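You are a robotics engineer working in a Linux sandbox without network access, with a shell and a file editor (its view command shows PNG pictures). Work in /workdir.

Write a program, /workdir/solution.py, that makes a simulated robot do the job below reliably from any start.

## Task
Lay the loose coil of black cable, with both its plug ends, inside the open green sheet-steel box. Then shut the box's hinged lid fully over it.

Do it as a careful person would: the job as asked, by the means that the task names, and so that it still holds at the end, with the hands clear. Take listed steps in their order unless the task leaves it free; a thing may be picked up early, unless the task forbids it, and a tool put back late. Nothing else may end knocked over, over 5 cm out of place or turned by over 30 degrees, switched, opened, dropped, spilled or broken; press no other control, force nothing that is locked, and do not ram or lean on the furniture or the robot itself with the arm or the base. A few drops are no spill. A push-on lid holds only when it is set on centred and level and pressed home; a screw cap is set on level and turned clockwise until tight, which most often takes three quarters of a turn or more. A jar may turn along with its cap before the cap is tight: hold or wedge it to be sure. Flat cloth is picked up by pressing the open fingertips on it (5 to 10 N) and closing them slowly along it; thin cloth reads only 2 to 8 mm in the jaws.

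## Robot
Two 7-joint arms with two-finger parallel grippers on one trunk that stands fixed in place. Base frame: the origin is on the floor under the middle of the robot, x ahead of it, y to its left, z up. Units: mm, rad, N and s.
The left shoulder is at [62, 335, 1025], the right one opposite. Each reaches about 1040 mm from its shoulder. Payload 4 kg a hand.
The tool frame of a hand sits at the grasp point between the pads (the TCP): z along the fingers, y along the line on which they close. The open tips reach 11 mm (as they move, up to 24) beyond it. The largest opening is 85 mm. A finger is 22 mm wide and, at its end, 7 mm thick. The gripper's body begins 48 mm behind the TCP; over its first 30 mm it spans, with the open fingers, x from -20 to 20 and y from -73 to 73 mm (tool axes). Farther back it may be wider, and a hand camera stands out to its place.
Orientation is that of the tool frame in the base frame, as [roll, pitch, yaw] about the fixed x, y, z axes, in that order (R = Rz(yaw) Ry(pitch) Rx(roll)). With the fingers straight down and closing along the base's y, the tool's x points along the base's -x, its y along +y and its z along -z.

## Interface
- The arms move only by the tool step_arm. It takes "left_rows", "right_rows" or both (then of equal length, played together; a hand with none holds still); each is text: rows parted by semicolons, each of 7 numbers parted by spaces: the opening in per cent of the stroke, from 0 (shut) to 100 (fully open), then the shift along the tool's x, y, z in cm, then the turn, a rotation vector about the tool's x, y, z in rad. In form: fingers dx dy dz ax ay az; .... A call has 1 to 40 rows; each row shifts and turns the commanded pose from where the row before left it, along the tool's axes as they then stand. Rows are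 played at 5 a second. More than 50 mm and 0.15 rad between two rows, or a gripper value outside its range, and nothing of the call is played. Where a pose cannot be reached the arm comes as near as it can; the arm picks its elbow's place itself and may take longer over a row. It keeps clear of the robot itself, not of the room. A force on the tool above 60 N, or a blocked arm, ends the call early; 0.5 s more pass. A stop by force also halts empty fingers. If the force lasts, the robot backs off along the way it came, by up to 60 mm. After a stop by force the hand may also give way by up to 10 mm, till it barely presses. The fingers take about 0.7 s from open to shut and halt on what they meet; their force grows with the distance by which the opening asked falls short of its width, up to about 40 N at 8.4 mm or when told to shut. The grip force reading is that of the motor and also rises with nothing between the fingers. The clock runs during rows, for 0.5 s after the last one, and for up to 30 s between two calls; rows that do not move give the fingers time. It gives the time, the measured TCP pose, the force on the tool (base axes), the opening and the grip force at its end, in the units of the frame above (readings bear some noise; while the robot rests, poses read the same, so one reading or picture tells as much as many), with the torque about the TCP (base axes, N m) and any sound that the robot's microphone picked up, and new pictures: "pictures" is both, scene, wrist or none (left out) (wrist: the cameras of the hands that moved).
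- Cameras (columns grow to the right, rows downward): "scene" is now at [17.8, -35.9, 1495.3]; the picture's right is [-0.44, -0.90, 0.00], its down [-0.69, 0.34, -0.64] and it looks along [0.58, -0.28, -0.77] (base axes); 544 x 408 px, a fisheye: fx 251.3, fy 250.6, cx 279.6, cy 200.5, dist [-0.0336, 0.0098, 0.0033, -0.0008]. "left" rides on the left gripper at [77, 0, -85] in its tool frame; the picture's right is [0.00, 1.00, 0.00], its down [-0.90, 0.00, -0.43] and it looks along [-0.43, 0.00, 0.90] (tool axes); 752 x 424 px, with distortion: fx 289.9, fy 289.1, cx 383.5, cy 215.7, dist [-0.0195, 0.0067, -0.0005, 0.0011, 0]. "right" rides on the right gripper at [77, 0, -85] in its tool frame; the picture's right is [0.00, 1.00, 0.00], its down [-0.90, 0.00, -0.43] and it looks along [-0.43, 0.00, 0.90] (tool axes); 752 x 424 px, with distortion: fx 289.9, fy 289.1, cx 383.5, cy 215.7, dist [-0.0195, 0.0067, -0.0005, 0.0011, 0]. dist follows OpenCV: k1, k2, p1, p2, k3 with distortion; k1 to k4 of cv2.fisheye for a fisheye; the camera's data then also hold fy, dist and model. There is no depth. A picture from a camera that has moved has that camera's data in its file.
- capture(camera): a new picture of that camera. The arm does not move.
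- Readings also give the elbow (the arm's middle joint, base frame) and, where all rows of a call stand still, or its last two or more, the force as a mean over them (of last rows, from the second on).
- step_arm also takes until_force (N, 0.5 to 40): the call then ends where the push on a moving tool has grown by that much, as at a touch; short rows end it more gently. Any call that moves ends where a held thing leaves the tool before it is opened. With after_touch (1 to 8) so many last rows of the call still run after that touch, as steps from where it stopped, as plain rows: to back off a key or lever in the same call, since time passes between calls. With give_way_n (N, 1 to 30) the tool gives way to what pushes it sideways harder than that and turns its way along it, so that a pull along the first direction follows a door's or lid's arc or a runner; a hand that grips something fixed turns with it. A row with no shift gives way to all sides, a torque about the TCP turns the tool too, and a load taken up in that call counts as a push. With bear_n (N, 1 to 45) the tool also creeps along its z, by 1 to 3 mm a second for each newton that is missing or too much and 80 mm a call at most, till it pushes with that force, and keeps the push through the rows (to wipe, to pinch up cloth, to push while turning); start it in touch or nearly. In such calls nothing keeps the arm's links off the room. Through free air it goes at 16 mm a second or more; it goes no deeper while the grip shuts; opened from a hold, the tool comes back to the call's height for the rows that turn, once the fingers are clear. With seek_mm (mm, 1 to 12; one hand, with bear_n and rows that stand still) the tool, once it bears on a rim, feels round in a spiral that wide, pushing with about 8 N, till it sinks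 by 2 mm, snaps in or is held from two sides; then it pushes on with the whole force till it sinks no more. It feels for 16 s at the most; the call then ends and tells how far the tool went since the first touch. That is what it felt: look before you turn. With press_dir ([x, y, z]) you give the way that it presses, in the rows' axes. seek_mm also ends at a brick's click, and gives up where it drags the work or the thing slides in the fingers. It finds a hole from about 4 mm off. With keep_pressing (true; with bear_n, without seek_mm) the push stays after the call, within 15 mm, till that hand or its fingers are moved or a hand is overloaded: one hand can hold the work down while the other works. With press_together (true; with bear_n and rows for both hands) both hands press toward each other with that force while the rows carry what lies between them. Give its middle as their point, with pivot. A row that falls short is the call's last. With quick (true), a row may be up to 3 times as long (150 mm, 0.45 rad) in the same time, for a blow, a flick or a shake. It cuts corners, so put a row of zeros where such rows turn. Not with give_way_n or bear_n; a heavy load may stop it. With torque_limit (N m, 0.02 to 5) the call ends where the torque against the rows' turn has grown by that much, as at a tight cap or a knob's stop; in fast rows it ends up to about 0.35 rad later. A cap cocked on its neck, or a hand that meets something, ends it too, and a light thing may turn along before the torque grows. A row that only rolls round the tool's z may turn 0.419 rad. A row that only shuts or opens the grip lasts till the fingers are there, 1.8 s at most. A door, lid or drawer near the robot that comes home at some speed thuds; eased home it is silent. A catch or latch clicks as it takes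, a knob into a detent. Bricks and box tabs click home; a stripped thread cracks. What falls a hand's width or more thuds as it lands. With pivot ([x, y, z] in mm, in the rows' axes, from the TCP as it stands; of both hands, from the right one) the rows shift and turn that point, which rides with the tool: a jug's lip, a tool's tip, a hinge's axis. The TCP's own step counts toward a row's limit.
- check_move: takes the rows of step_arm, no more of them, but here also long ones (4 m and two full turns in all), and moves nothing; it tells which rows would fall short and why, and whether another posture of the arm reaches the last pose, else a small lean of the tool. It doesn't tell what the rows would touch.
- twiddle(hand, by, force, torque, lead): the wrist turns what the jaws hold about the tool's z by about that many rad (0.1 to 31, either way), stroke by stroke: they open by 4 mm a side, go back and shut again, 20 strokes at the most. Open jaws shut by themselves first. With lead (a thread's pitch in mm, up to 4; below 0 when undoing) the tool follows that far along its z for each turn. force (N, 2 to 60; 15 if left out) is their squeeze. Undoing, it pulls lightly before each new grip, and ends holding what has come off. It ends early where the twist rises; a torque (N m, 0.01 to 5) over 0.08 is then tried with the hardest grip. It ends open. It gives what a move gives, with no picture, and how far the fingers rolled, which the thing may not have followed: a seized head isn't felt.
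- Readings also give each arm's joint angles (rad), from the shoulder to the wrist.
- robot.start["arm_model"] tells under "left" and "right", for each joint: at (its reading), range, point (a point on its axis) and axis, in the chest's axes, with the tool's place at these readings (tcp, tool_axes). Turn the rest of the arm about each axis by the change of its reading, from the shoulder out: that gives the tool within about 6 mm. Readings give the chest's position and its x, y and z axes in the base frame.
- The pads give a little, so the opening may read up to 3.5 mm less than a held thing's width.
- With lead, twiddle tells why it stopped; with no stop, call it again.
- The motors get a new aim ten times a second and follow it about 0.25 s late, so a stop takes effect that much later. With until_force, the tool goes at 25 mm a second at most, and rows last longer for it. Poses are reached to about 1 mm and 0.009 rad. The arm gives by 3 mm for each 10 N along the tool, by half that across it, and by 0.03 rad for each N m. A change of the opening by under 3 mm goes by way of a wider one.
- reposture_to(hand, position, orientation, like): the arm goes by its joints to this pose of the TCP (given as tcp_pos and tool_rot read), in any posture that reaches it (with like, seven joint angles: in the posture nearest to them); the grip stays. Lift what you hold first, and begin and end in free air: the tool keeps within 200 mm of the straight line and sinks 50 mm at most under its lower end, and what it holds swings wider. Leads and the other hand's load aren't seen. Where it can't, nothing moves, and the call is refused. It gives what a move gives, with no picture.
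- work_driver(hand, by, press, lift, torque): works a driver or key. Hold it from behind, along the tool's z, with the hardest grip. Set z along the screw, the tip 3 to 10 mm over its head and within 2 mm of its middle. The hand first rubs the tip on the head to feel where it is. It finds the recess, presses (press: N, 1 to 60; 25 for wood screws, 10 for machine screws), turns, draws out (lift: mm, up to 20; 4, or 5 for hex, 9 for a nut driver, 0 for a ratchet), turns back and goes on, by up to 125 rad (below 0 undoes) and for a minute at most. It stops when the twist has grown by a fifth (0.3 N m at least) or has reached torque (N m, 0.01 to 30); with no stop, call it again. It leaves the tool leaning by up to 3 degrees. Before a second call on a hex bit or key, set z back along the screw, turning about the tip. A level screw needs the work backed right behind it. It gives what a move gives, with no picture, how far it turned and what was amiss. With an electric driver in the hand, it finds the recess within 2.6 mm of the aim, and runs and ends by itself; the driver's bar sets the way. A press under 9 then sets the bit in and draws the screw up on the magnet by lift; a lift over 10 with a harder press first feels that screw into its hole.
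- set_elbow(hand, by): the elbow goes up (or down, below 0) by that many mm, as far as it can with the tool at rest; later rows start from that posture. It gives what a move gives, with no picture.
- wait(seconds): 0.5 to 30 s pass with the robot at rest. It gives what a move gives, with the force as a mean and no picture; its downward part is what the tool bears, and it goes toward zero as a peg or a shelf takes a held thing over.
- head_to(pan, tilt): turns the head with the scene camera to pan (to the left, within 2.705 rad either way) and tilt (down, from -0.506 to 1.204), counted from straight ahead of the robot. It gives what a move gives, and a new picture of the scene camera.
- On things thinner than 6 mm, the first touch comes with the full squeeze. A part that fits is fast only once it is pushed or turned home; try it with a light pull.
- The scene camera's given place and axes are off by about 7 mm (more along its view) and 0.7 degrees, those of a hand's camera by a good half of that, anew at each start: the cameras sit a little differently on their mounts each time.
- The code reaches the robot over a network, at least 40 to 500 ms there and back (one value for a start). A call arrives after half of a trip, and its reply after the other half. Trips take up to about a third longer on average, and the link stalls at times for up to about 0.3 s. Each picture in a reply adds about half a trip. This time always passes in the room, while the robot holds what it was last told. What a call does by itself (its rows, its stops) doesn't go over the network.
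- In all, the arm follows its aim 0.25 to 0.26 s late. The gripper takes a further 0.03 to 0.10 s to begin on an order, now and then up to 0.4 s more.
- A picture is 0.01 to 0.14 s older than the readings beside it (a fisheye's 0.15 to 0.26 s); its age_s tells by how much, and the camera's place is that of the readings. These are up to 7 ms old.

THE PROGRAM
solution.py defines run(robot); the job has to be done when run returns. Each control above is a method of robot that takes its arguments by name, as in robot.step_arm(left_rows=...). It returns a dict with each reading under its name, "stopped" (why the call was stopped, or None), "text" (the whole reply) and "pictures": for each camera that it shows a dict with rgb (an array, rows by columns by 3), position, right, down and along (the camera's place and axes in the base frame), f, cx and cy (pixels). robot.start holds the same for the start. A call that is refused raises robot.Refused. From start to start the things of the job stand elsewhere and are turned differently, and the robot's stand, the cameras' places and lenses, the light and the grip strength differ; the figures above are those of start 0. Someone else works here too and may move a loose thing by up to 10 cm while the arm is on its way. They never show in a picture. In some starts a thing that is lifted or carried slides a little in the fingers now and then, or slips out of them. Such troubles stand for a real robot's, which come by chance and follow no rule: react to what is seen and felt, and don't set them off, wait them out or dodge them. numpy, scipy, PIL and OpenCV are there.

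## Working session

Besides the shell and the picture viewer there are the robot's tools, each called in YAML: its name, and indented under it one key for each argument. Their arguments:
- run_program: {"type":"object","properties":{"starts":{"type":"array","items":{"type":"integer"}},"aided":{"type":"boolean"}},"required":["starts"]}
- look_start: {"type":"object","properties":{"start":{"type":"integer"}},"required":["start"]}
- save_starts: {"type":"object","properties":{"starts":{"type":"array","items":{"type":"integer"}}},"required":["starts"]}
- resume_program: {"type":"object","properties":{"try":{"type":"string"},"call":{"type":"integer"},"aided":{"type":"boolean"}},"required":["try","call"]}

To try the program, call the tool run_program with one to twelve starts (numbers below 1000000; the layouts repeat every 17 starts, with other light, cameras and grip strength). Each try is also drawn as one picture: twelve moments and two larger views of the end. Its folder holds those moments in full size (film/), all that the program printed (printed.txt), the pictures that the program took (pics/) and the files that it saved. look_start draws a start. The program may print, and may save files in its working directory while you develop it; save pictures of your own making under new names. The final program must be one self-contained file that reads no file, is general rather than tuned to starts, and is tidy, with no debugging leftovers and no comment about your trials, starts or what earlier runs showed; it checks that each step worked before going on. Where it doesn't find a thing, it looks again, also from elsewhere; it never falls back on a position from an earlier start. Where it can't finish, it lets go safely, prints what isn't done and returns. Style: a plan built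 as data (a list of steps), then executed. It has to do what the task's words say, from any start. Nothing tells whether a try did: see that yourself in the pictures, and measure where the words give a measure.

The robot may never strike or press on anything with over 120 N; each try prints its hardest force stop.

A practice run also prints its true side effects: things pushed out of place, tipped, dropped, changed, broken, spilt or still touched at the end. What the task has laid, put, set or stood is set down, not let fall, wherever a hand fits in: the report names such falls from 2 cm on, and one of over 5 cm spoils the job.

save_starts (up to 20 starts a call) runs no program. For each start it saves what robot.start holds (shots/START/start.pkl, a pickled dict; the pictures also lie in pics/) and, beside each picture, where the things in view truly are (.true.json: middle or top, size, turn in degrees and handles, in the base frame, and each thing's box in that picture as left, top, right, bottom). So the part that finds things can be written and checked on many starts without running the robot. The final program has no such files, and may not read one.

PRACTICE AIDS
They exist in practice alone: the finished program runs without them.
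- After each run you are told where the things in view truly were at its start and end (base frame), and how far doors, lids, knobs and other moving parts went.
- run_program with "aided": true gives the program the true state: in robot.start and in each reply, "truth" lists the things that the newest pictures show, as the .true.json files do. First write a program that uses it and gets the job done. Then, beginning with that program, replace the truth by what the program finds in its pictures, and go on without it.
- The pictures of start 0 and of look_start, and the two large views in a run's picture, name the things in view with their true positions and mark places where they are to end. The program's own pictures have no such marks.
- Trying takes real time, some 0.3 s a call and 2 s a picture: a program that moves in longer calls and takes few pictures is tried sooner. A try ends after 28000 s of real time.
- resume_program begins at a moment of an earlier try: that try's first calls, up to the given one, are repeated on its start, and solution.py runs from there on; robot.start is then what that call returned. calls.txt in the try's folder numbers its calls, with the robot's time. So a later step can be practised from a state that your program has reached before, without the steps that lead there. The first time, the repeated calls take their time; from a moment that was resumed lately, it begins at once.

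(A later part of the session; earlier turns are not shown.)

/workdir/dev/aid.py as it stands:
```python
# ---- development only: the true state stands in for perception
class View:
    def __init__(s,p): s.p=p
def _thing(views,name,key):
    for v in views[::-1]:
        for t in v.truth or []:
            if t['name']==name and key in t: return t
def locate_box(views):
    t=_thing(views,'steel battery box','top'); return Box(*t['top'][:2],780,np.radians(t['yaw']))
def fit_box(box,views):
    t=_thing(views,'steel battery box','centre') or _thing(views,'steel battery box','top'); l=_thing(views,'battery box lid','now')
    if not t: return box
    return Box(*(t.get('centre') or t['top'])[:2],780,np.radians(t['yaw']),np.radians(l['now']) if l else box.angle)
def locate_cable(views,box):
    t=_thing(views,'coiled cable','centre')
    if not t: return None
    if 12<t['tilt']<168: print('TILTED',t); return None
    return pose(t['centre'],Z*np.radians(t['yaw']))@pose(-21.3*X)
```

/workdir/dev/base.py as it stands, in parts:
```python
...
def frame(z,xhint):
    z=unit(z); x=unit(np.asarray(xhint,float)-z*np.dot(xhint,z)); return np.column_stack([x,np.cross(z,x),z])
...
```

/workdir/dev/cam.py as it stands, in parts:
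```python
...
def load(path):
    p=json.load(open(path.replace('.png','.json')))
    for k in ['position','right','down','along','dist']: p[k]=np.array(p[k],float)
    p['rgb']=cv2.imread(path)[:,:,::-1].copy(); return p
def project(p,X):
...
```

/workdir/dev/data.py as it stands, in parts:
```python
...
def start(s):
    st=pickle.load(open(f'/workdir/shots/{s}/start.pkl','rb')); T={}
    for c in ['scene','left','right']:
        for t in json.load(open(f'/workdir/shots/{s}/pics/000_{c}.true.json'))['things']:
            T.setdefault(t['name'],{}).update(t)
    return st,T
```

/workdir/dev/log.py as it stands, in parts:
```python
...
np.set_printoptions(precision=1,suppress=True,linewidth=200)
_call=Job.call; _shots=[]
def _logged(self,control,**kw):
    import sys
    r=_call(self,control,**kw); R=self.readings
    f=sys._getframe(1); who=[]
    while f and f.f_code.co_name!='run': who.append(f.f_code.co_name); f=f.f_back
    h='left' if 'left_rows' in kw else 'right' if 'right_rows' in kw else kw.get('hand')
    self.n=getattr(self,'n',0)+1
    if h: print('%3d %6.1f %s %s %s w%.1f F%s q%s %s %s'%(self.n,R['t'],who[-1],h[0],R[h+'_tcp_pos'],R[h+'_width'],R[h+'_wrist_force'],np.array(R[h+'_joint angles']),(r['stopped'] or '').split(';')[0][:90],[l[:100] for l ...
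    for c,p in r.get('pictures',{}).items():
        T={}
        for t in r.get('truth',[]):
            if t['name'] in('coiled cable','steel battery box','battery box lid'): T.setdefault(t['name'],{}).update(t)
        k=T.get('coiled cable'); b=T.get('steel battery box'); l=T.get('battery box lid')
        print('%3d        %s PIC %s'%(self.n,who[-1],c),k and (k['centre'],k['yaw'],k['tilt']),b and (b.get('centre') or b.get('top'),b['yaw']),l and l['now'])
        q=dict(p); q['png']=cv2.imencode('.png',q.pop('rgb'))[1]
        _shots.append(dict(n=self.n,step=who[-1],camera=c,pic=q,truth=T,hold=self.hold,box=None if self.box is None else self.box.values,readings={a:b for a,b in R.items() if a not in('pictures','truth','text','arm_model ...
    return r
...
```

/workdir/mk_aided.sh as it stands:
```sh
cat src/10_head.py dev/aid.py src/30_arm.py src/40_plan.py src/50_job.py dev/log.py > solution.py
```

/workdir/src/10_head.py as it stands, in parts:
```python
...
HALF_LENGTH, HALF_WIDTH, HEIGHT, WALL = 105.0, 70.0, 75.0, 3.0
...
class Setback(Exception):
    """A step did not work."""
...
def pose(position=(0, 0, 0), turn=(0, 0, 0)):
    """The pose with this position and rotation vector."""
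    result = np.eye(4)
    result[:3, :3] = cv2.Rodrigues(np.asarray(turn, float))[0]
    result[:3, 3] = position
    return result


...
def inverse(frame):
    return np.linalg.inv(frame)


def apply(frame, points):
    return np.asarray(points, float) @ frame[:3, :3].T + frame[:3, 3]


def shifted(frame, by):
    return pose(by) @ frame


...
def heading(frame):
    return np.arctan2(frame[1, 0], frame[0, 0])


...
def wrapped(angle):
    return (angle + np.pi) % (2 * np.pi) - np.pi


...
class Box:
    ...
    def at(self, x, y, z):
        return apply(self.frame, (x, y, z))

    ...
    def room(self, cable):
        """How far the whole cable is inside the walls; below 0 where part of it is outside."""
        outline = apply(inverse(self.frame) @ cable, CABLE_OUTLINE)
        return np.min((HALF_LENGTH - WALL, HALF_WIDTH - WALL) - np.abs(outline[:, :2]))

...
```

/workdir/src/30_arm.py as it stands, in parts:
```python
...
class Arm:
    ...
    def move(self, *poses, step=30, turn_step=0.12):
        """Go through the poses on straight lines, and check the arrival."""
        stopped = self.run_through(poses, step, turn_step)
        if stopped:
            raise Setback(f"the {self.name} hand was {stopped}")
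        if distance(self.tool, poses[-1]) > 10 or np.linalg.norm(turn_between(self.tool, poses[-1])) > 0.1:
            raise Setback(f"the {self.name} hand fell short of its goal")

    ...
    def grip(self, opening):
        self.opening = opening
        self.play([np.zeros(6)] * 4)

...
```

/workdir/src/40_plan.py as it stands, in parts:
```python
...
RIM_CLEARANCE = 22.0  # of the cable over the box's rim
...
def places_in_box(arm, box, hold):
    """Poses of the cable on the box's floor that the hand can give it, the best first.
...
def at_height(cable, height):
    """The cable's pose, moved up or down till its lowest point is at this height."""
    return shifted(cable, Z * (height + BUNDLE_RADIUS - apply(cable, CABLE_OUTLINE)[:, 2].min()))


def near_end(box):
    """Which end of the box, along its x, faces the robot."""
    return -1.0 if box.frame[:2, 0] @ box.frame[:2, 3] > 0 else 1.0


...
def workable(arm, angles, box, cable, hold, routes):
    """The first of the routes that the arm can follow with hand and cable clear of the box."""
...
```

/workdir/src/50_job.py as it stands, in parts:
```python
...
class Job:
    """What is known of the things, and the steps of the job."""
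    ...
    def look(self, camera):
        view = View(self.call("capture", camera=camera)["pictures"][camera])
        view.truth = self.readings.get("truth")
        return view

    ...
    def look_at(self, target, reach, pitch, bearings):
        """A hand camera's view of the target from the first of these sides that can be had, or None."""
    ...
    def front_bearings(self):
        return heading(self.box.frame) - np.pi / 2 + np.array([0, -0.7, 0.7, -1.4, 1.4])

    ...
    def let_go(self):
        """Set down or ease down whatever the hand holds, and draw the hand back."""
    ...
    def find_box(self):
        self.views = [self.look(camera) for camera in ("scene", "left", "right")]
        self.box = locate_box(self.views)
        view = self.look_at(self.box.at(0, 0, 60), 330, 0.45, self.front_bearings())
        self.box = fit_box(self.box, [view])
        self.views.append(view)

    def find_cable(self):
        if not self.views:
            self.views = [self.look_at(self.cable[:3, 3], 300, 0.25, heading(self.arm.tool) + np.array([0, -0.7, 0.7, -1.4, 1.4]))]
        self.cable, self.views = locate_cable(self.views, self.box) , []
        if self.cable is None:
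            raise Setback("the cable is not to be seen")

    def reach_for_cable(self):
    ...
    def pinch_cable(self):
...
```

```bash
cd /workdir; cat > dev/shots.py <<'E'
import pickle,glob,cv2,numpy as np
from scipy.spatial.transform import Rotation as _R
def load_run(d):
    S=pickle.load(open(d+'/shots.pkl','rb'))
    for s in S: s['run']=d.split('/')[-1]
    return S
def picture(s):
    p=dict(s['pic']); p['rgb']=cv2.imdecode(p.pop('png'),1); return p
def all_shots(pattern='/workdir/runs/0*'):
    out=[]
    for f in sorted(glob.glob(pattern+'/shots.pkl')):
        try: out+=load_run(f[:-10])
        except Exception as e: print('bad',f,e)
    return out
def tool_of(s,h=None):
    h=h or s['camera']; T=np.eye(4); T[:3,:3]=_R.from_euler('xyz',s['readings'][h+'_tool_rot']).as_matrix(); T[:3,3]=s['readings'][h+'_tcp_pos']; return T
def true_cable(s):
    t=s['truth'].get('coiled cable')
    if not t: return None
    a=np.radians(t['yaw']); T=np.eye(4); T[:3,:3]=_R.from_rotvec([0,0,a]).as_matrix(); T[:3,3]=np.array(t['centre'])-21.3*T[:3,0]; return T
E
python3 - <<'E'
import sys; sys.path.insert(0,'/workdir/dev')
from shots import *
np.set_printoptions(precision=1,suppress=True,linewidth=200)
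run=None
for s in all_shots('/workdir/runs/00[89]*'):
    if s['run']!=run: run=s['run']; print('\n'+run,end=' ')
    if s['step'] in('carry_cable','pinch_cable','reach_for_cable') and true_cable(s) is not None:
        H=np.linalg.inv(tool_of(s))@true_cable(s)
        print('%s%d(%.0f,%.0f,%.0f|%.0f,t%d)'%(s['step'][0],s['n'],*H[:3,3],np.degrees(np.arctan2(H[1,0],H[0,0])),s['truth']['coiled cable']['tilt']),end=' ')
E
```

```text
008_start2 r9(0,-28,96|-90,t0) r20(4,-27,91|-90,t0) c26(-0,-27,18|-89,t0) r36(-2,-27,92|-90,t0) c42(0,-28,18|-91,t0) c44(1,-28,23|-91,t1) c46(1,-28,22|-94,t1) 
008_start3 r11(-0,-28,93|-90,t0) c17(1,-27,19|-90,t0) c19(0,-27,18|-90,t0) c21(0,-28,18|-90,t0) 
008_start4 r11(3,-28,91|-90,t0) c17(-0,-28,17|-89,t0) r22(-1,-29,94|-90,t0) c28(-0,-27,19|-90,t0) c30(-0,-28,19|-90,t0) c32(-1,-27,19|-86,t0) 
008_start5 r11(0,28,94|90,t0) c17(-0,28,18|90,t0) c19(-0,27,19|90,t7) c21(0,28,19|90,t7) 
009_start10 r12(0,-26,93|-90,t0) p14(6,-109,44|-89,t0) p18(3,-109,17|-89,t0) r23(1,-27,96|-90,t0) p25(-1,-28,43|-90,t0) p29(0,-28,17|-89,t0) c31(-0,-28,17|-89,t0) c33(-0,-27,17|-90,t0) c35(0,-28,17|-90,t0) 
009_start11 r11(0,-29,93|-90,t0) p13(23,62,45|-95,t0) p17(23,61,24|-94,t1) r26(2,-25,95|-90,t0) p28(-1,-29,43|-90,t0) p32(-1,-28,17|-87,t0) c34(-1,-28,17|-87,t0) c36(-0,-28,17|-87,t0) r43(3,-29,93|-90,t0) p45(-1,-27,43|-90,t0) p49(-0,-28,18|-90,t0) c51(-1,-27,18|-90,t0) c53(-0,-28,18|-90,t0) r60(2,-27,92|-90,t0) p62(0,-29,43|-90,t0) p66(0,-28,17|-90,t0) c68(0,-27,18|-90,t0) c70(0,-28,18|-90,t0) r77(-2,-27,95|-90,t0) p79(2,-26,41|-90,t0) p83(0,-28,18|-90,t0) c85(-0,-27,18|-90,t0) r93(-2,26,94|90,t0) p95(1,25,44|90,t0) p99(-0,27,17|89,t0) c101(-0,28,17|89,t0) c103(-1,28,20|85,t1) c105(-0,28,20|86,t1) 
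009_start12 r11(-1,29,93|90,t0) p13(1,27,43|90,t0) p17(-0,27,17|89,t0) c19(-0,28,17|89,t0) c22(0,27,17|89,t0) c24(-0,27,17|89,t0) 
009_start13 r9(-1,29,93|90,t0) p11(-0,28,44|90,t0) p15(0,27,18|91,t0) c17(0,28,18|91,t0) r26(2,27,94|140,t0) p28(-1,27,44|140,t0) p32(2,28,17|137,t0) c34(2,28,18|137,t0) c36(1,28,20|137,t2) c38(1,27,21|142,t1) 
009_start14 r12(-0,-28,93|-90,t0) p14(63,-27,42|-82,t0) p18(68,-26,17|-80,t0) r23(1,-25,95|-115,t0) p25(1,-26,44|-115,t0) p29(0,-28,17|-116,t0) c31(-0,-27,18|-116,t0) c33(0,-27,18|-116,t0) c35(0,-28,18|-116,t0) 
009_start15 r10(2,-28,95|-90,t0) p12(-1,-27,42|-90,t0) p16(-0,-27,18|-91,t0) c18(1,-28,17|-91,t0) r28(1,-28,93|-90,t0) p30(2,-27,43|-90,t0) p34(-0,-28,18|-89,t0) c36(-1,-28,18|-89,t0) c38(-0,-27,18|-89,t0) c40(0,-27,18|-90,t0) 
009_start16 r9(0,28,94|90,t0) p11(78,16,44|84,t0) p15(96,13,18|84,t0) r20(1,26,96|90,t0) p22(-1,27,44|90,t0) p26(0,27,18|90,t0) c28(0,27,18|90,t0) c30(0,27,18|90,t0) c32(-0,28,18|90,t0) 
009_start17 r9(-5,30,93|90,t0) p11(6,27,44|90,t0) p15(-1,27,17|86,t0) c17(-1,27,18|86,t0) c19(-2,28,21|87,t7) c21(-1,27,19|86,t7) 
009_start6 r9(2,-29,93|-90,t0) p11(1,-28,43|-90,t0) p15(-1,-28,17|-87,t0) c17(-0,-28,17|-87,t0) c19(-1,-27,17|-87,t0) c21(-0,-27,16|-87,t0) 
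009_start7 r11(1,-29,94|-90,t0) p13(-77,-43,42|-92,t0) p17(-84,-42,18|-92,t0) r26(-1,-27,94|-90,t0) p28(1,-29,44|-90,t0) p32(-1,-28,18|-90,t0) c34(0,-27,17|-90,t0) c36(-1,-27,21|-90,t1) r43(-0,-28,94|-90,t0) p45(0,-28,43|-90,t0) p49(1,-27,18|-90,t0) c51(1,-27,17|-90,t0) c53(0,-27,18|-90,t0) c55(-1,-28,17|-83,t0) 
009_start8 r9(-1,29,92|90,t0) p11(-34,59,45|99,t0) p15(-51,73,17|99,t0) r22(-1,-28,95|-90,t0) p24(0,-27,43|-90,t0) p28(0,-28,18|-90,t0) c30(0,-28,18|-90,t0) c32(-1,-27,18|-90,t0) c34(0,-28,18|-90,t0) 
009_start9 r12(0,-24,94|-115,t0) p14(1,-31,44|-115,t0) p18(-0,-27,17|-115,t0) c20(-0,-27,18|-115,t0) c22(0,-28,17|-115,t0) c24(0,-28,18|-115,t0) 
```

```bash
cd /workdir; python3 - <<'E'
s=open('dev/log.py').read()
s=s.replace("_call=Job.call; _shots=[]","""_call=Job.call; _shots=[]; _log=open('log.txt','w'); _print=print
def note(*a): _print(*a,file=_log,flush=True)
def print(*a): note(*a); _print(*a)""")
s=s.replace("if h: print(","if h: note(").replace("        print('%3d        %s PIC","        note('%3d        %s PIC")
s=s.replace("""if l.startswith('heard') or 'reach' in l] or ''))""","""if l.startswith('heard') or 'reach' in l] or ''))
    if 'heard' in r['text']: _print(self.n,who[-1],[l for l in r['text'].split('\\n') if l.startswith('heard')])""")
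open('dev/log.py','w').write(s)
E
cat > dev/drop.py <<'E'
# ---- development only: let the cable go over the rim, and record how it comes to rest
def _drops(job):
    rng=np.random.default_rng(int(abs(job.robot.start['right_tcp_pos'][0]*1000+job.robot.start['left_tcp_pos'][1]*10)))
    job.find_box(); done=0
    for attempt in range(8):
        try:
            job.find_cable(); job.reach_for_cable(); job.pinch_cable()
            arm,box=job.arm,job.box
            was_in=box.room(job.cable)>-8
            if was_in:
                above=at_height(job.cable,box.bench+HEIGHT+RIM_CLEARANCE)
                goal=next(places_in_box(arm,box,job.hold)); top=at_height(goal,box.bench+HEIGHT+RIM_CLEARANCE)
                arm.move(at_height(job.cable,box.bench+30)@job.hold, at_height(goal,box.bench+30)@job.hold, top@job.hold)
            else:
                route=workable(arm,arm.angles,box,job.cable,job.hold,routes_into_box)
                if not route: raise Setback('no route')
                arm.move(*[p@job.hold for p in route.to_box],step=20); top=route.over[-1]
            com=apply(top,(8,0,0)); u=apply(inverse(box.frame),com)[0]
            want=near_end(box)*HALF_LENGTH+rng.uniform(-45,45)
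            spot=shifted(top,box.frame[:3,0]*(want-u))
            arm.move(shifted(spot,box.frame[:3,0]*near_end(box)*20)@job.hold,step=20)
            arm.opening=30; arm.move(spot@job.hold,step=10); job.hold=None; arm.grip(30)
            v=job.look(arm.name); t=_thing([v],'coiled cable','centre')
            print('DROP u=%.0f plugs toward %.0f'%(want,np.degrees(wrapped(heading(top)-heading(box.frame)))), t and (apply(inverse(box.frame),t['centre']).round(),t['yaw'],t['tilt']))
            note(t)
            target=box.at(near_end(box)*90,0,30); f=job.front_bearings()
            for reach,pitch,b in ((270,0.25,f),(270,0.7,f),(270,0.6,f[0]-np.array([1.5,1.2,0.9]))):
                v=job.look_at(target,reach,pitch,b) or v
                t=_thing([v],'coiled cable','centre') or t
            done+=1
            if not t or 12<t['tilt']<168 or done==3: return
            job.views=[]; job.cable=pose(t['centre'])
        except Setback as why:
            print('setback',why); job.let_go(); job.views=[]
def _run(robot): _drops(Job(robot))
E
cat src/10_head.py dev/aid.py src/30_arm.py src/40_plan.py src/50_job.py dev/log.py dev/drop.py > solution.py
```

```text
(no output)
```

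run_program:
  starts: [18,19,20,22,23,25,27,29,33,34]
  aided: true

```text
start 18: the program ran to its end; ended at 234 s after 137 calls; force stops 0; side effects: coiled cable was let fall 5 cm into its place; picture: runs/010_start18/film.png
truly, at the start (base frame, mm): coiled cable middle [514.0, 169.0, 787.0], turned -92.0 degrees; steel battery box top [658.0, -120.0, 783.0], turned -45.0 degrees; battery box lid middle [724.0, -54.0, 927.0], turned to 105.0 degrees (shut 0.0, open 105.0)
truly, at the end (base frame, mm): coiled cable middle [547.0, -4.0, 787.0], turned -176.0 degrees; steel battery box top [658.0, -120.0, 783.0], turned -45.0 degrees; battery box lid middle [724.0, -54.0, 927.0], turned to 105.0 degrees (shut 0.0, open 105.0); steel battery box middle [658.0, -120.0, 817.0], turned -45.0 degrees; orange left-turning propeller middle [761.0, 54.0, 783.0], turned -126.0 degrees; orange right-turning propeller middle [851.0, -57.0, 783.0], turned -89.0 degrees; white parts tray middle [779.0, 247.0, 797.0], turned 137.0 degrees; red screwdriver middle [698.0, 293.0, 792.0], turned -140.0 degrees; green left-turning propeller middle [889.0, 52.0, 783.0], turned -163.0 degrees; steel tweezers middle [702.0, 389.0, 782.0], turned 141.0 degrees; drone transmitter middle [929.0, 193.0, 799.0], turned 138.0 degrees; rubber battery pad middle [838.0, 335.0, 781.0], turned 135.0 degrees; 250 mm cable tie middle [832.0, 381.0, 783.0], turned 51.0 degrees; 250 mm cable tie middle [842.0, 374.0, 783.0], turned 50.0 degrees; 200 mm cable tie middle [836.0, 379.0, 784.0], turned 51.0 degrees; 250 mm cable tie middle [824.0, 391.0, 783.0], turned 51.0 degrees
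truly, parts that move: battery box lid turns from 0 (shut) to 105 (open) degrees: 105 at the start, 105 to 105 on the way, 105 at the end; beeper switch turns from -16 (shut) to 16 (open) degrees: -16 at the start, -16 to -16 on the way, -16 at the end; transmitter model wheel turns from 0 (shut) to 360 (open) degrees: -0 at the start, -0 to -0 on the way, -0 at the end; roll stick turns from 0 (shut) to 22 (open) degrees: -0 at the start, -0 to -0 on the way, -0 at the end; yaw stick turns from 0 (shut) to 22 (open) degrees: -0 at the start, -0 to -0 on the way, -0 at the end; arm switch turns from -16 (shut) to 16 (open) degrees: -16 at the start, -16 to -16 on the way, -16 at the end; throttle stick turns from -24 (shut) to 24 (open) degrees: -24 at the start, -24 to -24 on the way, -24 at the end
DROP u=-107 plugs toward -140 (array([-303.,  196.,    7.]), 77.0, 180)
setback no route
setback no route
DROP u=-92 plugs toward -140 (array([-171.,    7.,    7.]), 173.0, 180)
setback no route
setback no route
setback no route
setback no route

start 19: the program ran to its end; ended at 73 s after 39 calls; force stops 0; side effects: coiled cable was let fall 5 cm into its place; picture: runs/010_start19/film.png
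truly, at the start (base frame, mm): coiled cable middle [456.0, 166.0, 787.0], turned 30.0 degrees; steel battery box top [658.0, -120.0, 783.0], turned -45.0 degrees; battery box lid middle [724.0, -54.0, 927.0], turned to 105.0 degrees (shut 0.0, open 105.0)
truly, at the end (base frame, mm): coiled cable middle [583.0, -9.0, 833.0], turned 21.0 degrees; steel battery box top [658.0, -120.0, 783.0], turned -45.0 degrees; battery box lid middle [724.0, -54.0, 927.0], turned to 105.0 degrees (shut 0.0, open 105.0); steel battery box middle [658.0, -120.0, 817.0], turned -45.0 degrees; orange left-turning propeller middle [761.0, 54.0, 783.0], turned -126.0 degrees; orange right-turning propeller middle [851.0, -57.0, 783.0], turned -89.0 degrees; white parts tray middle [779.0, 247.0, 797.0], turned 137.0 degrees; green left-turning propeller middle [889.0, 52.0, 783.0], turned -163.0 degrees; red screwdriver middle [698.0, 293.0, 792.0], turned -140.0 degrees; transmitter model wheel middle [919.0, 181.0, 847.0], turned to -0.0 degrees (shut 0.0, open 360.0); arm switch middle [958.0, 138.0, 854.0], turned to -16.0 degrees (shut -16.0, open 16.0)
truly, parts that move: battery box lid turns from 0 (shut) to 105 (open) degrees: 105 at the start, 105 to 105 on the way, 105 at the end; transmitter model wheel turns from 0 (shut) to 360 (open) degrees: -0 at the start, -0 to -0 on the way, -0 at the end; pitch stick turns from 0 (shut) to 24 (open) degrees: -0.1 at the start, -0.1 to -0.1 on the way, -0.1 at the end; roll stick turns from 0 (shut) to 22 (open) degrees: -0 at the start, -0 to -0 on the way, -0 at the end; arm switch turns from -16 (shut) to 16 (open) degrees: -16 at the start, -16 to -16 on the way, -16 at the end
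setback the cable is not in the fingers
DROP u=-110 plugs toward 0 (array([-132.,   25.,   53.]), 21.0, 90)

start 20: the program ran to its end; ended at 91 s after 45 calls; force stops 0; side effects: usb cable was dropped, not set down; coiled cable was let fall 9 cm into its place; picture: runs/010_start20/film.png
truly, at the start (base frame, mm): coiled cable middle [379.0, 93.0, 787.0], turned 143.0 degrees; steel battery box top [693.0, -85.0, 783.0], turned -45.0 degrees; battery box lid middle [759.0, -19.0, 927.0], turned to 105.0 degrees (shut 0.0, open 105.0)
truly, at the end (base frame, mm): coiled cable middle [668.0, -59.0, 791.0], turned -39.0 degrees; steel battery box top [693.0, -85.0, 783.0], turned -45.0 degrees; battery box lid middle [759.0, -19.0, 927.0], turned to 105.0 degrees (shut 0.0, open 105.0); steel battery box middle [693.0, -85.0, 817.0], turned -45.0 degrees; orange left-turning propeller middle [796.0, 89.0, 783.0], turned -126.0 degrees; orange right-turning propeller middle [886.0, -22.0, 783.0], turned -89.0 degrees; green left-turning propeller middle [924.0, 87.0, 783.0], turned -163.0 degrees; white parts tray middle [815.0, 283.0, 797.0], turned 137.0 degrees; arm switch middle [993.0, 173.0, 854.0], turned to -16.0 degrees (shut -16.0, open 16.0)
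truly, parts that move: battery box lid turns from 0 (shut) to 105 (open) degrees: 105 at the start, 105 to 105 on the way, 105 at the end; transmitter model wheel turns from 0 (shut) to 360 (open) degrees: -0 at the start, -0 to -0 on the way, -0 at the end; arm switch turns from -16 (shut) to 16 (open) degrees: -16 at the start, -16 to -16 on the way, -16 at the end; transmitter select key slides from 0 (shut) to 1 (open) mm: -0 at the start, -0 to -0 on the way, -0 at the end
DROP u=-68 plugs toward 0 (array([-36.,   1.,  11.]), -39.0, 0)
setback neither hand can get at the cable
setback neither hand can get at the cable
setback neither hand can get at the cable
setback neither hand can get at the cable
setback neither hand can get at the cable
setback neither hand can get at the cable
setback neither hand can get at the cable

start 22: the program ran to its end; ended at 252 s after 148 calls; force stops 0; side effects: usb cable was dropped, not set down; coiled cable was let fall 5 cm into its place; picture: runs/010_start22/film.png
truly, at the start (base frame, mm): coiled cable middle [536.0, 142.0, 787.0], turned 153.0 degrees; steel battery box top [658.0, -120.0, 783.0], turned -45.0 degrees; battery box lid middle [724.0, -54.0, 927.0], turned to 105.0 degrees (shut 0.0, open 105.0)
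truly, at the end (base frame, mm): coiled cable middle [634.0, 34.0, 811.0], turned 35.0 degrees; steel battery box top [661.0, -124.0, 783.0], turned -44.0 degrees; battery box lid middle [726.0, -57.0, 927.0], turned to 105.0 degrees (shut 0.0, open 105.0); steel battery box middle [661.0, -124.0, 817.0], turned -44.0 degrees; orange left-turning propeller middle [761.0, 54.0, 783.0], turned -126.0 degrees; orange right-turning propeller middle [851.0, -57.0, 783.0], turned -89.0 degrees; white parts tray middle [779.0, 247.0, 797.0], turned 137.0 degrees; green left-turning propeller middle [889.0, 52.0, 783.0], turned -163.0 degrees; red screwdriver middle [698.0, 293.0, 792.0], turned -140.0 degrees; transmitter model wheel middle [919.0, 181.0, 847.0], turned to -0.0 degrees (shut 0.0, open 360.0)
truly, parts that move: battery box lid turns from 0 (shut) to 105 (open) degrees: 105 at the start, 105 to 105 on the way, 105 at the end; transmitter model wheel turns from 0 (shut) to 360 (open) degrees: -0 at the start, -0 to -0 on the way, -0 at the end; pitch stick turns from 0 (shut) to 24 (open) degrees: -0.1 at the start, -0.1 to -0.1 on the way, -0.1 at the end; roll stick turns from 0 (shut) to 22 (open) degrees: -0 at the start, -0 to -0 on the way, -0 at the end; beeper switch turns from -16 (shut) to 16 (open) degrees: -16 at the start, -16 to -16 on the way, -16 at the end; arm switch turns from -16 (shut) to 16 (open) degrees: -16 at the start, -16 to -16 on the way, -16 at the end
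DROP u=-116 plugs toward 180 (array([-164.,  -28.,    7.]), 115.0, 0)
setback no route
setback no route
setback no route
setback no route
setback no route
DROP u=-110 plugs toward 35 (array([-182.,   76.,    7.]), 27.0, 180)
DROP u=-91 plugs toward 14 (array([-126.,   92.,   31.]), 35.0, 90)

start 23: the program ran to its end; ended at 79 s after 39 calls; force stops 0; side effects: usb cable was dropped, not set down; coiled cable was let fall 5 cm into its place; picture: runs/010_start23/film.png
truly, at the start (base frame, mm): coiled cable middle [395.0, 48.0, 787.0], turned 59.0 degrees; steel battery box top [693.0, -156.0, 783.0], turned -45.0 degrees; battery box lid middle [759.0, -89.0, 927.0], turned to 105.0 degrees (shut 0.0, open 105.0)
truly, at the end (base frame, mm): coiled cable middle [611.0, -65.0, 833.0], turned -36.0 degrees; steel battery box top [693.0, -156.0, 783.0], turned -45.0 degrees; battery box lid middle [759.0, -89.0, 927.0], turned to 105.0 degrees (shut 0.0, open 105.0); steel battery box middle [693.0, -156.0, 817.0], turned -45.0 degrees; orange left-turning propeller middle [796.0, 18.0, 783.0], turned -126.0 degrees; orange right-turning propeller middle [886.0, -93.0, 783.0], turned -89.0 degrees; white parts tray middle [815.0, 212.0, 797.0], turned 137.0 degrees; green left-turning propeller middle [924.0, 17.0, 783.0], turned -163.0 degrees; beeper switch middle [907.0, 180.0, 854.0], turned to -16.0 degrees (shut -16.0, open 16.0); red screwdriver middle [733.0, 258.0, 792.0], turned -140.0 degrees; transmitter model wheel middle [954.0, 146.0, 847.0], turned to -0.0 degrees (shut 0.0, open 360.0)
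truly, parts that move: battery box lid turns from 0 (shut) to 105 (open) degrees: 105 at the start, 105 to 105 on the way, 105 at the end; beeper switch turns from -16 (shut) to 16 (open) degrees: -16 at the start, -16 to -16 on the way, -16 at the end; transmitter model wheel turns from 0 (shut) to 360 (open) degrees: -0 at the start, -0 to -0 on the way, -0 at the end; pitch stick turns from 0 (shut) to 24 (open) degrees: -0.1 at the start, -0.1 to -0.1 on the way, -0.1 at the end; roll stick turns from 0 (shut) to 22 (open) degrees: -0 at the start, -0 to -0 on the way, -0 at the end
setback the cable is not in the fingers
DROP u=-124 plugs toward -0 (array([-122.,    6.,   53.]), -36.0, 64)

start 25: the program ran to its end; ended at 156 s after 99 calls; force stops 0; side effects: usb cable was dropped, not set down; coiled cable was let fall 9 cm into its place; picture: runs/010_start25/film.png
truly, at the start (base frame, mm): coiled cable middle [434.0, -5.0, 787.0], turned 137.0 degrees; steel battery box top [622.0, -156.0, 783.0], turned -45.0 degrees; battery box lid middle [688.0, -89.0, 927.0], turned to 105.0 degrees (shut 0.0, open 105.0); red screwdriver middle [663.0, 258.0, 792.0], turned -140.0 degrees; orange left-turning propeller middle [725.0, 18.0, 783.0], turned -126.0 degrees; steel battery box middle [622.0, -156.0, 817.0], turned -45.0 degrees; white parts tray middle [744.0, 212.0, 797.0], turned 137.0 degrees; steel tweezers middle [667.0, 354.0, 782.0], turned 141.0 degrees
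truly, at the end (base frame, mm): coiled cable middle [585.0, -121.0, 791.0], turned 15.0 degrees; steel battery box top [622.0, -156.0, 783.0], turned -45.0 degrees; battery box lid middle [688.0, -90.0, 927.0], turned to 105.0 degrees (shut 0.0, open 105.0); steel battery box middle [622.0, -156.0, 817.0], turned -45.0 degrees; orange left-turning propeller middle [725.0, 18.0, 783.0], turned -126.0 degrees; orange right-turning propeller middle [815.0, -93.0, 783.0], turned -89.0 degrees; green left-turning propeller middle [853.0, 17.0, 783.0], turned -163.0 degrees; beeper switch middle [836.0, 180.0, 854.0], turned to -16.0 degrees (shut -16.0, open 16.0); white parts tray middle [744.0, 212.0, 797.0], turned 137.0 degrees; purple battery plug middle [947.0, -114.0, 784.0], turned 141.0 degrees; transmitter model wheel middle [883.0, 146.0, 847.0], turned to -0.0 degrees (shut 0.0, open 360.0)
truly, parts that move: battery box lid turns from 0 (shut) to 105 (open) degrees: 105 at the start, 105 to 105 on the way, 105 at the end; beeper switch turns from -16 (shut) to 16 (open) degrees: -16 at the start, -16 to -16 on the way, -16 at the end; transmitter model wheel turns from 0 (shut) to 360 (open) degrees: -0 at the start, -0 to -0 on the way, -0 at the end; pitch stick turns from 0 (shut) to 24 (open) degrees: -0.1 at the start, -0.1 to -0.1 on the way, -0.1 at the end; roll stick turns from 0 (shut) to 22 (open) degrees: -0 at the start, -0 to -0 on the way, -0 at the end; transmitter back key slides from 0 (shut) to 1 (open) mm: -0 at the start, -0 to -0 on the way, -0 at the end; arm switch turns from -16 (shut) to 16 (open) degrees: -16 at the start, -16 to -16 on the way, -16 at the end
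DROP u=-116 plugs toward -180 (array([-175.,   -5.,    7.]), 119.0, 0)
setback no route
setback no route
setback no route
DROP u=-63 plugs toward 36 (array([-51.,  -1.,  11.]), 15.0, 0)
setback neither hand can get at the cable
setback neither hand can get at the cable
setback neither hand can get at the cable

start 27: the program ran to its end; ended at 76 s after 31 calls; force stops 0; side effects: coiled cable was let fall 4 cm into its place; picture: runs/010_start27/film.png
truly, at the start (base frame, mm): coiled cable middle [578.0, 75.0, 787.0], turned 128.0 degrees; steel battery box top [693.0, -156.0, 783.0], turned -45.0 degrees; battery box lid middle [759.0, -89.0, 927.0], turned to 105.0 degrees (shut 0.0, open 105.0)
truly, at the end (base frame, mm): coiled cable middle [599.0, -49.0, 825.0], turned -32.0 degrees; steel battery box top [693.0, -156.0, 783.0], turned -45.0 degrees; battery box lid middle [759.0, -89.0, 927.0], turned to 105.0 degrees (shut 0.0, open 105.0); steel battery box middle [693.0, -156.0, 817.0], turned -45.0 degrees; orange left-turning propeller middle [796.0, 18.0, 783.0], turned -126.0 degrees; orange right-turning propeller middle [886.0, -93.0, 783.0], turned -89.0 degrees; white parts tray middle [815.0, 212.0, 797.0], turned 137.0 degrees; green left-turning propeller middle [924.0, 17.0, 783.0], turned -163.0 degrees; red screwdriver middle [733.0, 258.0, 792.0], turned -140.0 degrees; transmitter model wheel middle [954.0, 146.0, 847.0], turned to -0.0 degrees (shut 0.0, open 360.0)
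truly, parts that move: battery box lid turns from 0 (shut) to 105 (open) degrees: 105 at the start, 105 to 105 on the way, 105 at the end; transmitter model wheel turns from 0 (shut) to 360 (open) degrees: -0 at the start, -0 to -0 on the way, -0 at the end; roll stick turns from 0 (shut) to 22 (open) degrees: -0 at the start, -0 to -0 on the way, -0 at the end
DROP u=-137 plugs toward 0 (array([-142.,    9.,   45.]), -32.0, 47)

start 29: the program ran to its end; ended at 192 s after 122 calls; force stops 0; side effects: none; picture: runs/010_start29/film.png
truly, at the start (base frame, mm): coiled cable middle [580.0, 90.0, 787.0], turned 16.0 degrees; steel battery box top [693.0, -85.0, 783.0], turned -45.0 degrees; battery box lid middle [759.0, -19.0, 927.0], turned to 105.0 degrees (shut 0.0, open 105.0)
truly, at the end (base frame, mm): coiled cable middle [596.0, 44.0, 787.0], turned 105.0 degrees; steel battery box top [693.0, -85.0, 783.0], turned -45.0 degrees; battery box lid middle [759.0, -19.0, 927.0], turned to 105.0 degrees (shut 0.0, open 105.0); steel battery box middle [693.0, -85.0, 817.0], turned -45.0 degrees; orange left-turning propeller middle [796.0, 89.0, 783.0], turned -126.0 degrees; orange right-turning propeller middle [886.0, -22.0, 783.0], turned -89.0 degrees; white parts tray middle [815.0, 283.0, 797.0], turned 137.0 degrees; green left-turning propeller middle [924.0, 87.0, 783.0], turned -163.0 degrees; red screwdriver middle [733.0, 328.0, 792.0], turned -140.0 degrees; transmitter model wheel middle [954.0, 216.0, 847.0], turned to -0.0 degrees (shut 0.0, open 360.0)
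truly, parts that move: battery box lid turns from 0 (shut) to 105 (open) degrees: 105 at the start, 105 to 105 on the way, 105 at the end; transmitter model wheel turns from 0 (shut) to 360 (open) degrees: -0 at the start, -0 to -0 on the way, -0 at the end; roll stick turns from 0 (shut) to 22 (open) degrees: -0 at the start, -0 to -0 on the way, -0 at the end; yaw stick turns from 0 (shut) to 22 (open) degrees: -0 at the start, -0 to -0 on the way, -0 at the end; beeper switch turns from -16 (shut) to 16 (open) degrees: -16 at the start, -16 to -16 on the way, -16 at the end
DROP u=-84 plugs toward -180 (array([-177.,    0.,    7.]), 131.0, 0)
setback no route
setback no route
setback no route
setback no route
setback no route
setback no route
setback no route

start 33: the program ran to its end; ended at 176 s after 76 calls; force stops 0; side effects: coiled cable was let fall 5 cm into its place; picture: runs/010_start33/film.png
truly, at the start (base frame, mm): coiled cable middle [448.0, -3.0, 787.0], turned -54.0 degrees; steel battery box top [658.0, -120.0, 783.0], turned -45.0 degrees; battery box lid middle [724.0, -54.0, 927.0], turned to 105.0 degrees (shut 0.0, open 105.0); steel battery box middle [658.0, -120.0, 817.0], turned -45.0 degrees
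truly, at the end (base frame, mm): coiled cable middle [630.0, -102.0, 791.0], turned -53.0 degrees; steel battery box top [658.0, -120.0, 783.0], turned -45.0 degrees; battery box lid middle [724.0, -54.0, 927.0], turned to 105.0 degrees (shut 0.0, open 105.0); steel battery box middle [658.0, -120.0, 817.0], turned -45.0 degrees; orange left-turning propeller middle [761.0, 54.0, 783.0], turned -126.0 degrees; orange right-turning propeller middle [851.0, -57.0, 783.0], turned -89.0 degrees; white parts tray middle [779.0, 247.0, 797.0], turned 137.0 degrees; green left-turning propeller middle [889.0, 52.0, 783.0], turned -163.0 degrees; red screwdriver middle [698.0, 293.0, 792.0], turned -140.0 degrees; transmitter model wheel middle [919.0, 181.0, 847.0], turned to -0.0 degrees (shut 0.0, open 360.0)
truly, parts that move: battery box lid turns from 0 (shut) to 105 (open) degrees: 105 at the start, 105 to 105 on the way, 105 at the end; transmitter model wheel turns from 0 (shut) to 360 (open) degrees: -0 at the start, -0 to -0 on the way, -0 at the end; roll stick turns from 0 (shut) to 22 (open) degrees: -0 at the start, -0 to -0 on the way, -0 at the end; arm switch turns from -16 (shut) to 16 (open) degrees: -16 at the start, -16 to -16 on the way, -16 at the end; transmitter select key slides from 0 (shut) to 1 (open) mm: -0 at the start, -0 to -0 on the way, -0 at the end; beeper switch turns from -16 (shut) to 16 (open) degrees: -16 at the start, -16 to -16 on the way, -16 at the end; pitch stick turns from 0 (shut) to 24 (open) degrees: -0.1 at the start, -0.1 to -0.1 on the way, -0.1 at the end
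DROP u=-109 plugs toward 180 (array([-168.,  -20.,    7.]), 112.0, 0)
DROP u=-148 plugs toward 36 (array([-162.,   21.,    7.]), 5.0, 0)
DROP u=-74 plugs toward 0 (array([-33.,  -7.,  11.]), -53.0, 0)

start 34: the program ran to its end; ended at 270 s after 129 calls; force stops 0; side effects: none; picture: runs/010_start34/film.png
truly, at the start (base frame, mm): coiled cable middle [500.0, 92.0, 787.0], turned -135.0 degrees; steel battery box top [693.0, -156.0, 783.0], turned -45.0 degrees; battery box lid middle [759.0, -89.0, 927.0], turned to 105.0 degrees (shut 0.0, open 105.0)
truly, at the end (base frame, mm): coiled cable middle [577.0, -28.0, 787.0], turned 123.0 degrees; battery box lid middle [759.0, -89.0, 927.0], turned to 105.0 degrees (shut 0.0, open 105.0); steel battery box middle [693.0, -155.0, 817.0], turned -45.0 degrees; orange left-turning propeller middle [796.0, 18.0, 783.0], turned -126.0 degrees; orange right-turning propeller middle [886.0, -93.0, 783.0], turned -89.0 degrees; white parts tray middle [815.0, 212.0, 797.0], turned 137.0 degrees; green left-turning propeller middle [924.0, 17.0, 783.0], turned -163.0 degrees; red screwdriver middle [733.0, 258.0, 792.0], turned -140.0 degrees; beeper switch middle [907.0, 180.0, 854.0], turned to -16.0 degrees (shut -16.0, open 16.0); transmitter model wheel middle [954.0, 146.0, 847.0], turned to -0.0 degrees (shut 0.0, open 360.0)
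truly, parts that move: battery box lid turns from 0 (shut) to 105 (open) degrees: 105 at the start, 105 to 105 on the way, 105 at the end; beeper switch turns from -16 (shut) to 16 (open) degrees: -16 at the start, -16 to -16 on the way, -16 at the end; transmitter model wheel turns from 0 (shut) to 360 (open) degrees: -0 at the start, -0 to -0 on the way, -0 at the end; pitch stick turns from 0 (shut) to 24 (open) degrees: -0.1 at the start, -0.1 to -0.1 on the way, -0.1 at the end; roll stick turns from 0 (shut) to 22 (open) degrees: -0 at the start, -0 to -0 on the way, -0 at the end; throttle stick turns from -24 (shut) to 24 (open) degrees: -24 at the start, -24 to -24 on the way, -24 at the end; arm switch turns from -16 (shut) to 16 (open) degrees: -16 at the start, -16 to -16 on the way, -16 at the end
DROP u=-77 plugs toward 180 (array([-62., -11.,  57.]), -140.0, 88)
DROP u=-115 plugs toward -144 (array([-175.,  -19.,    7.]), -160.0, 0)
setback the right hand was stopped in row 13 (right hand): the held thing left the tool; the commanded pose is now the measured one
setback the right hand was stopped in row 28 (right hand): the held thing left the tool; the commanded pose is now the measured one
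setback the right hand was stopped in row 18 (right hand): the held thing left the tool; the commanded pose is now the measured one
setback no route
setback no route
setback no route
```

```bash
cd /workdir; cat > /tmp/v.py <<'E'
import sys; sys.path.insert(0,'/workdir/dev')
from shots import *
from cam import project
rows=[]
for s0 in (19,22,23,27,34):
    S=[s for s in load_run(f'/workdir/runs/010_start{s0}') if s['step']=='_drops' and 12<s['truth'].get('coiled cable',{}).get('tilt',0)<168]
    print(s0,[s['n'] for s in S],S[-1]['truth']['coiled cable'])
    ims=[]
    for s in S[:4]:
        p=picture(s); c=project(p,s['truth']['coiled cable']['centre']).astype(int)
        im=cv2.copyMakeBorder(p['rgb'],200,200,200,200,0)[c[1]+200-130:c[1]+200+130,c[0]+200-170:c[0]+200+170,::-1]
        ims.append(im)
    while len(ims)<4: ims.append(ims[0]*0)
    rows.append(np.hstack(ims))
cv2.imwrite('/tmp/m.png',np.vstack(rows))
E
python3 /tmp/v.py
```

```text
Traceback (most recent call last):
  File "/tmp/v.py", line 7, in <module>
    print(s0,[s['n'] for s in S],S[-1]['truth']['coiled cable'])
                                 ~^^^^
IndexError: list index out of range
```

View /tmp/m.png

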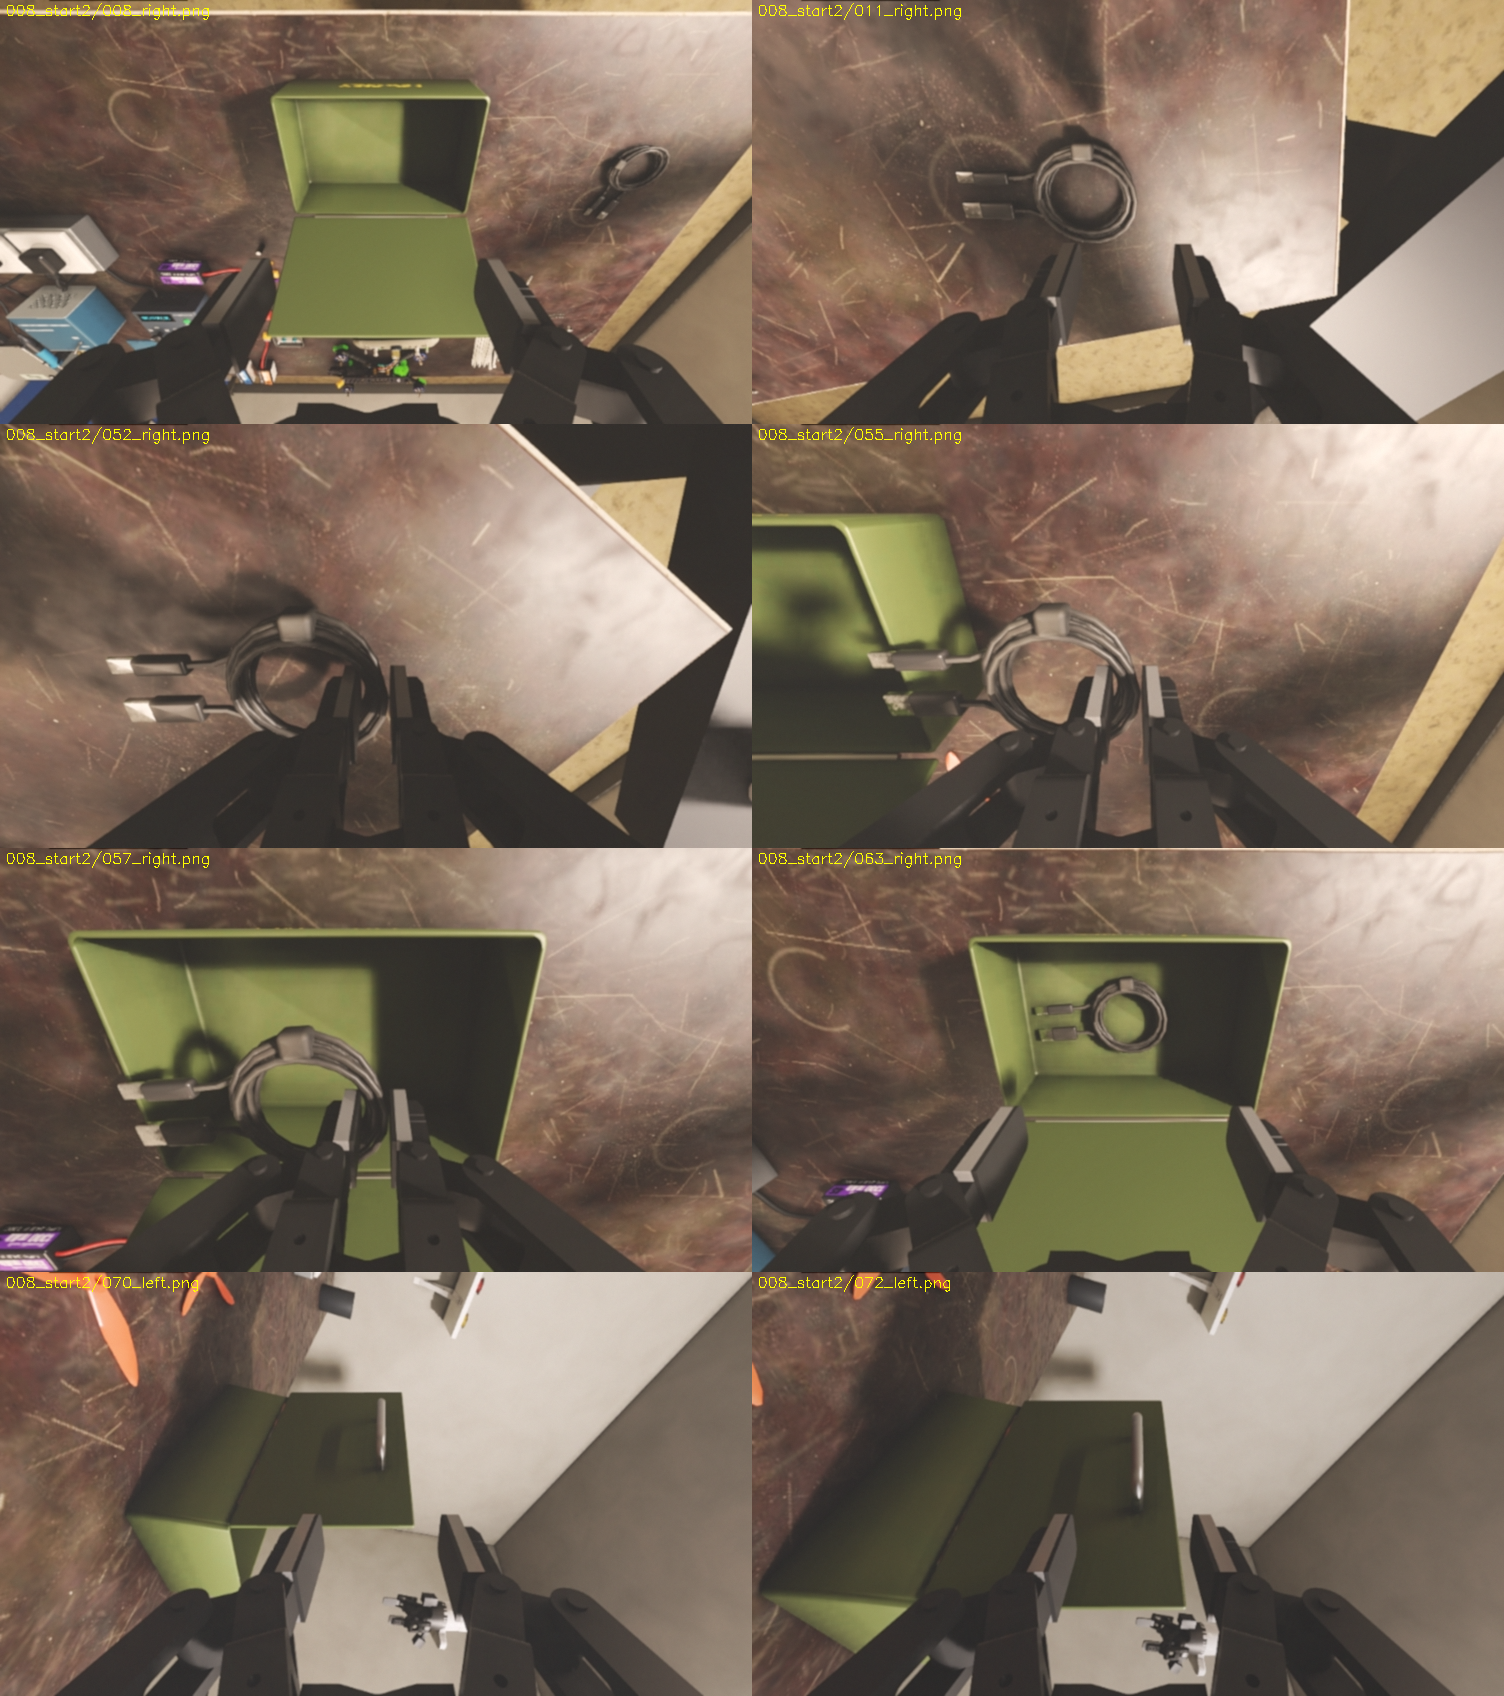

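```bash
cd /workdir; sed -i "s/s\['step'\]=='_drops' and //" /tmp/v.py; rm /tmp/m.png; python3 /tmp/v.py
```

```text
19 [31, 33, 35, 39] {'name': 'coiled cable', 'centre': [583.0, -9.0, 833.0], 'size': [112.0, 69.0, 14.0], 'yaw': 21.0, 'tilt': 90, 'foot_top_z': [769.0, 897.0]}
22 [140, 142, 144, 148] {'name': 'coiled cable', 'centre': [634.0, 34.0, 811.0], 'size': [112.0, 69.0, 14.0], 'yaw': 35.0, 'tilt': 90, 'foot_top_z': [762.0, 860.0]}
23 [31, 33, 35, 39] {'name': 'coiled cable', 'centre': [611.0, -65.0, 833.0], 'size': [112.0, 69.0, 14.0], 'yaw': -36.0, 'tilt': 64, 'foot_top_z': [778.0, 889.0]}
27 [23, 25, 27, 31] {'name': 'coiled cable', 'centre': [599.0, -49.0, 825.0], 'size': [112.0, 69.0, 14.0], 'yaw': -32.0, 'tilt': 47, 'foot_top_z': [776.0, 875.0]}
34 [20] {'name': 'coiled cable', 'centre': [641.0, -120.0, 837.0], 'size': [112.0, 69.0, 14.0], 'yaw': -140.0, 'tilt': 88, 'foot_top_z': [773.0, 902.0]}
```

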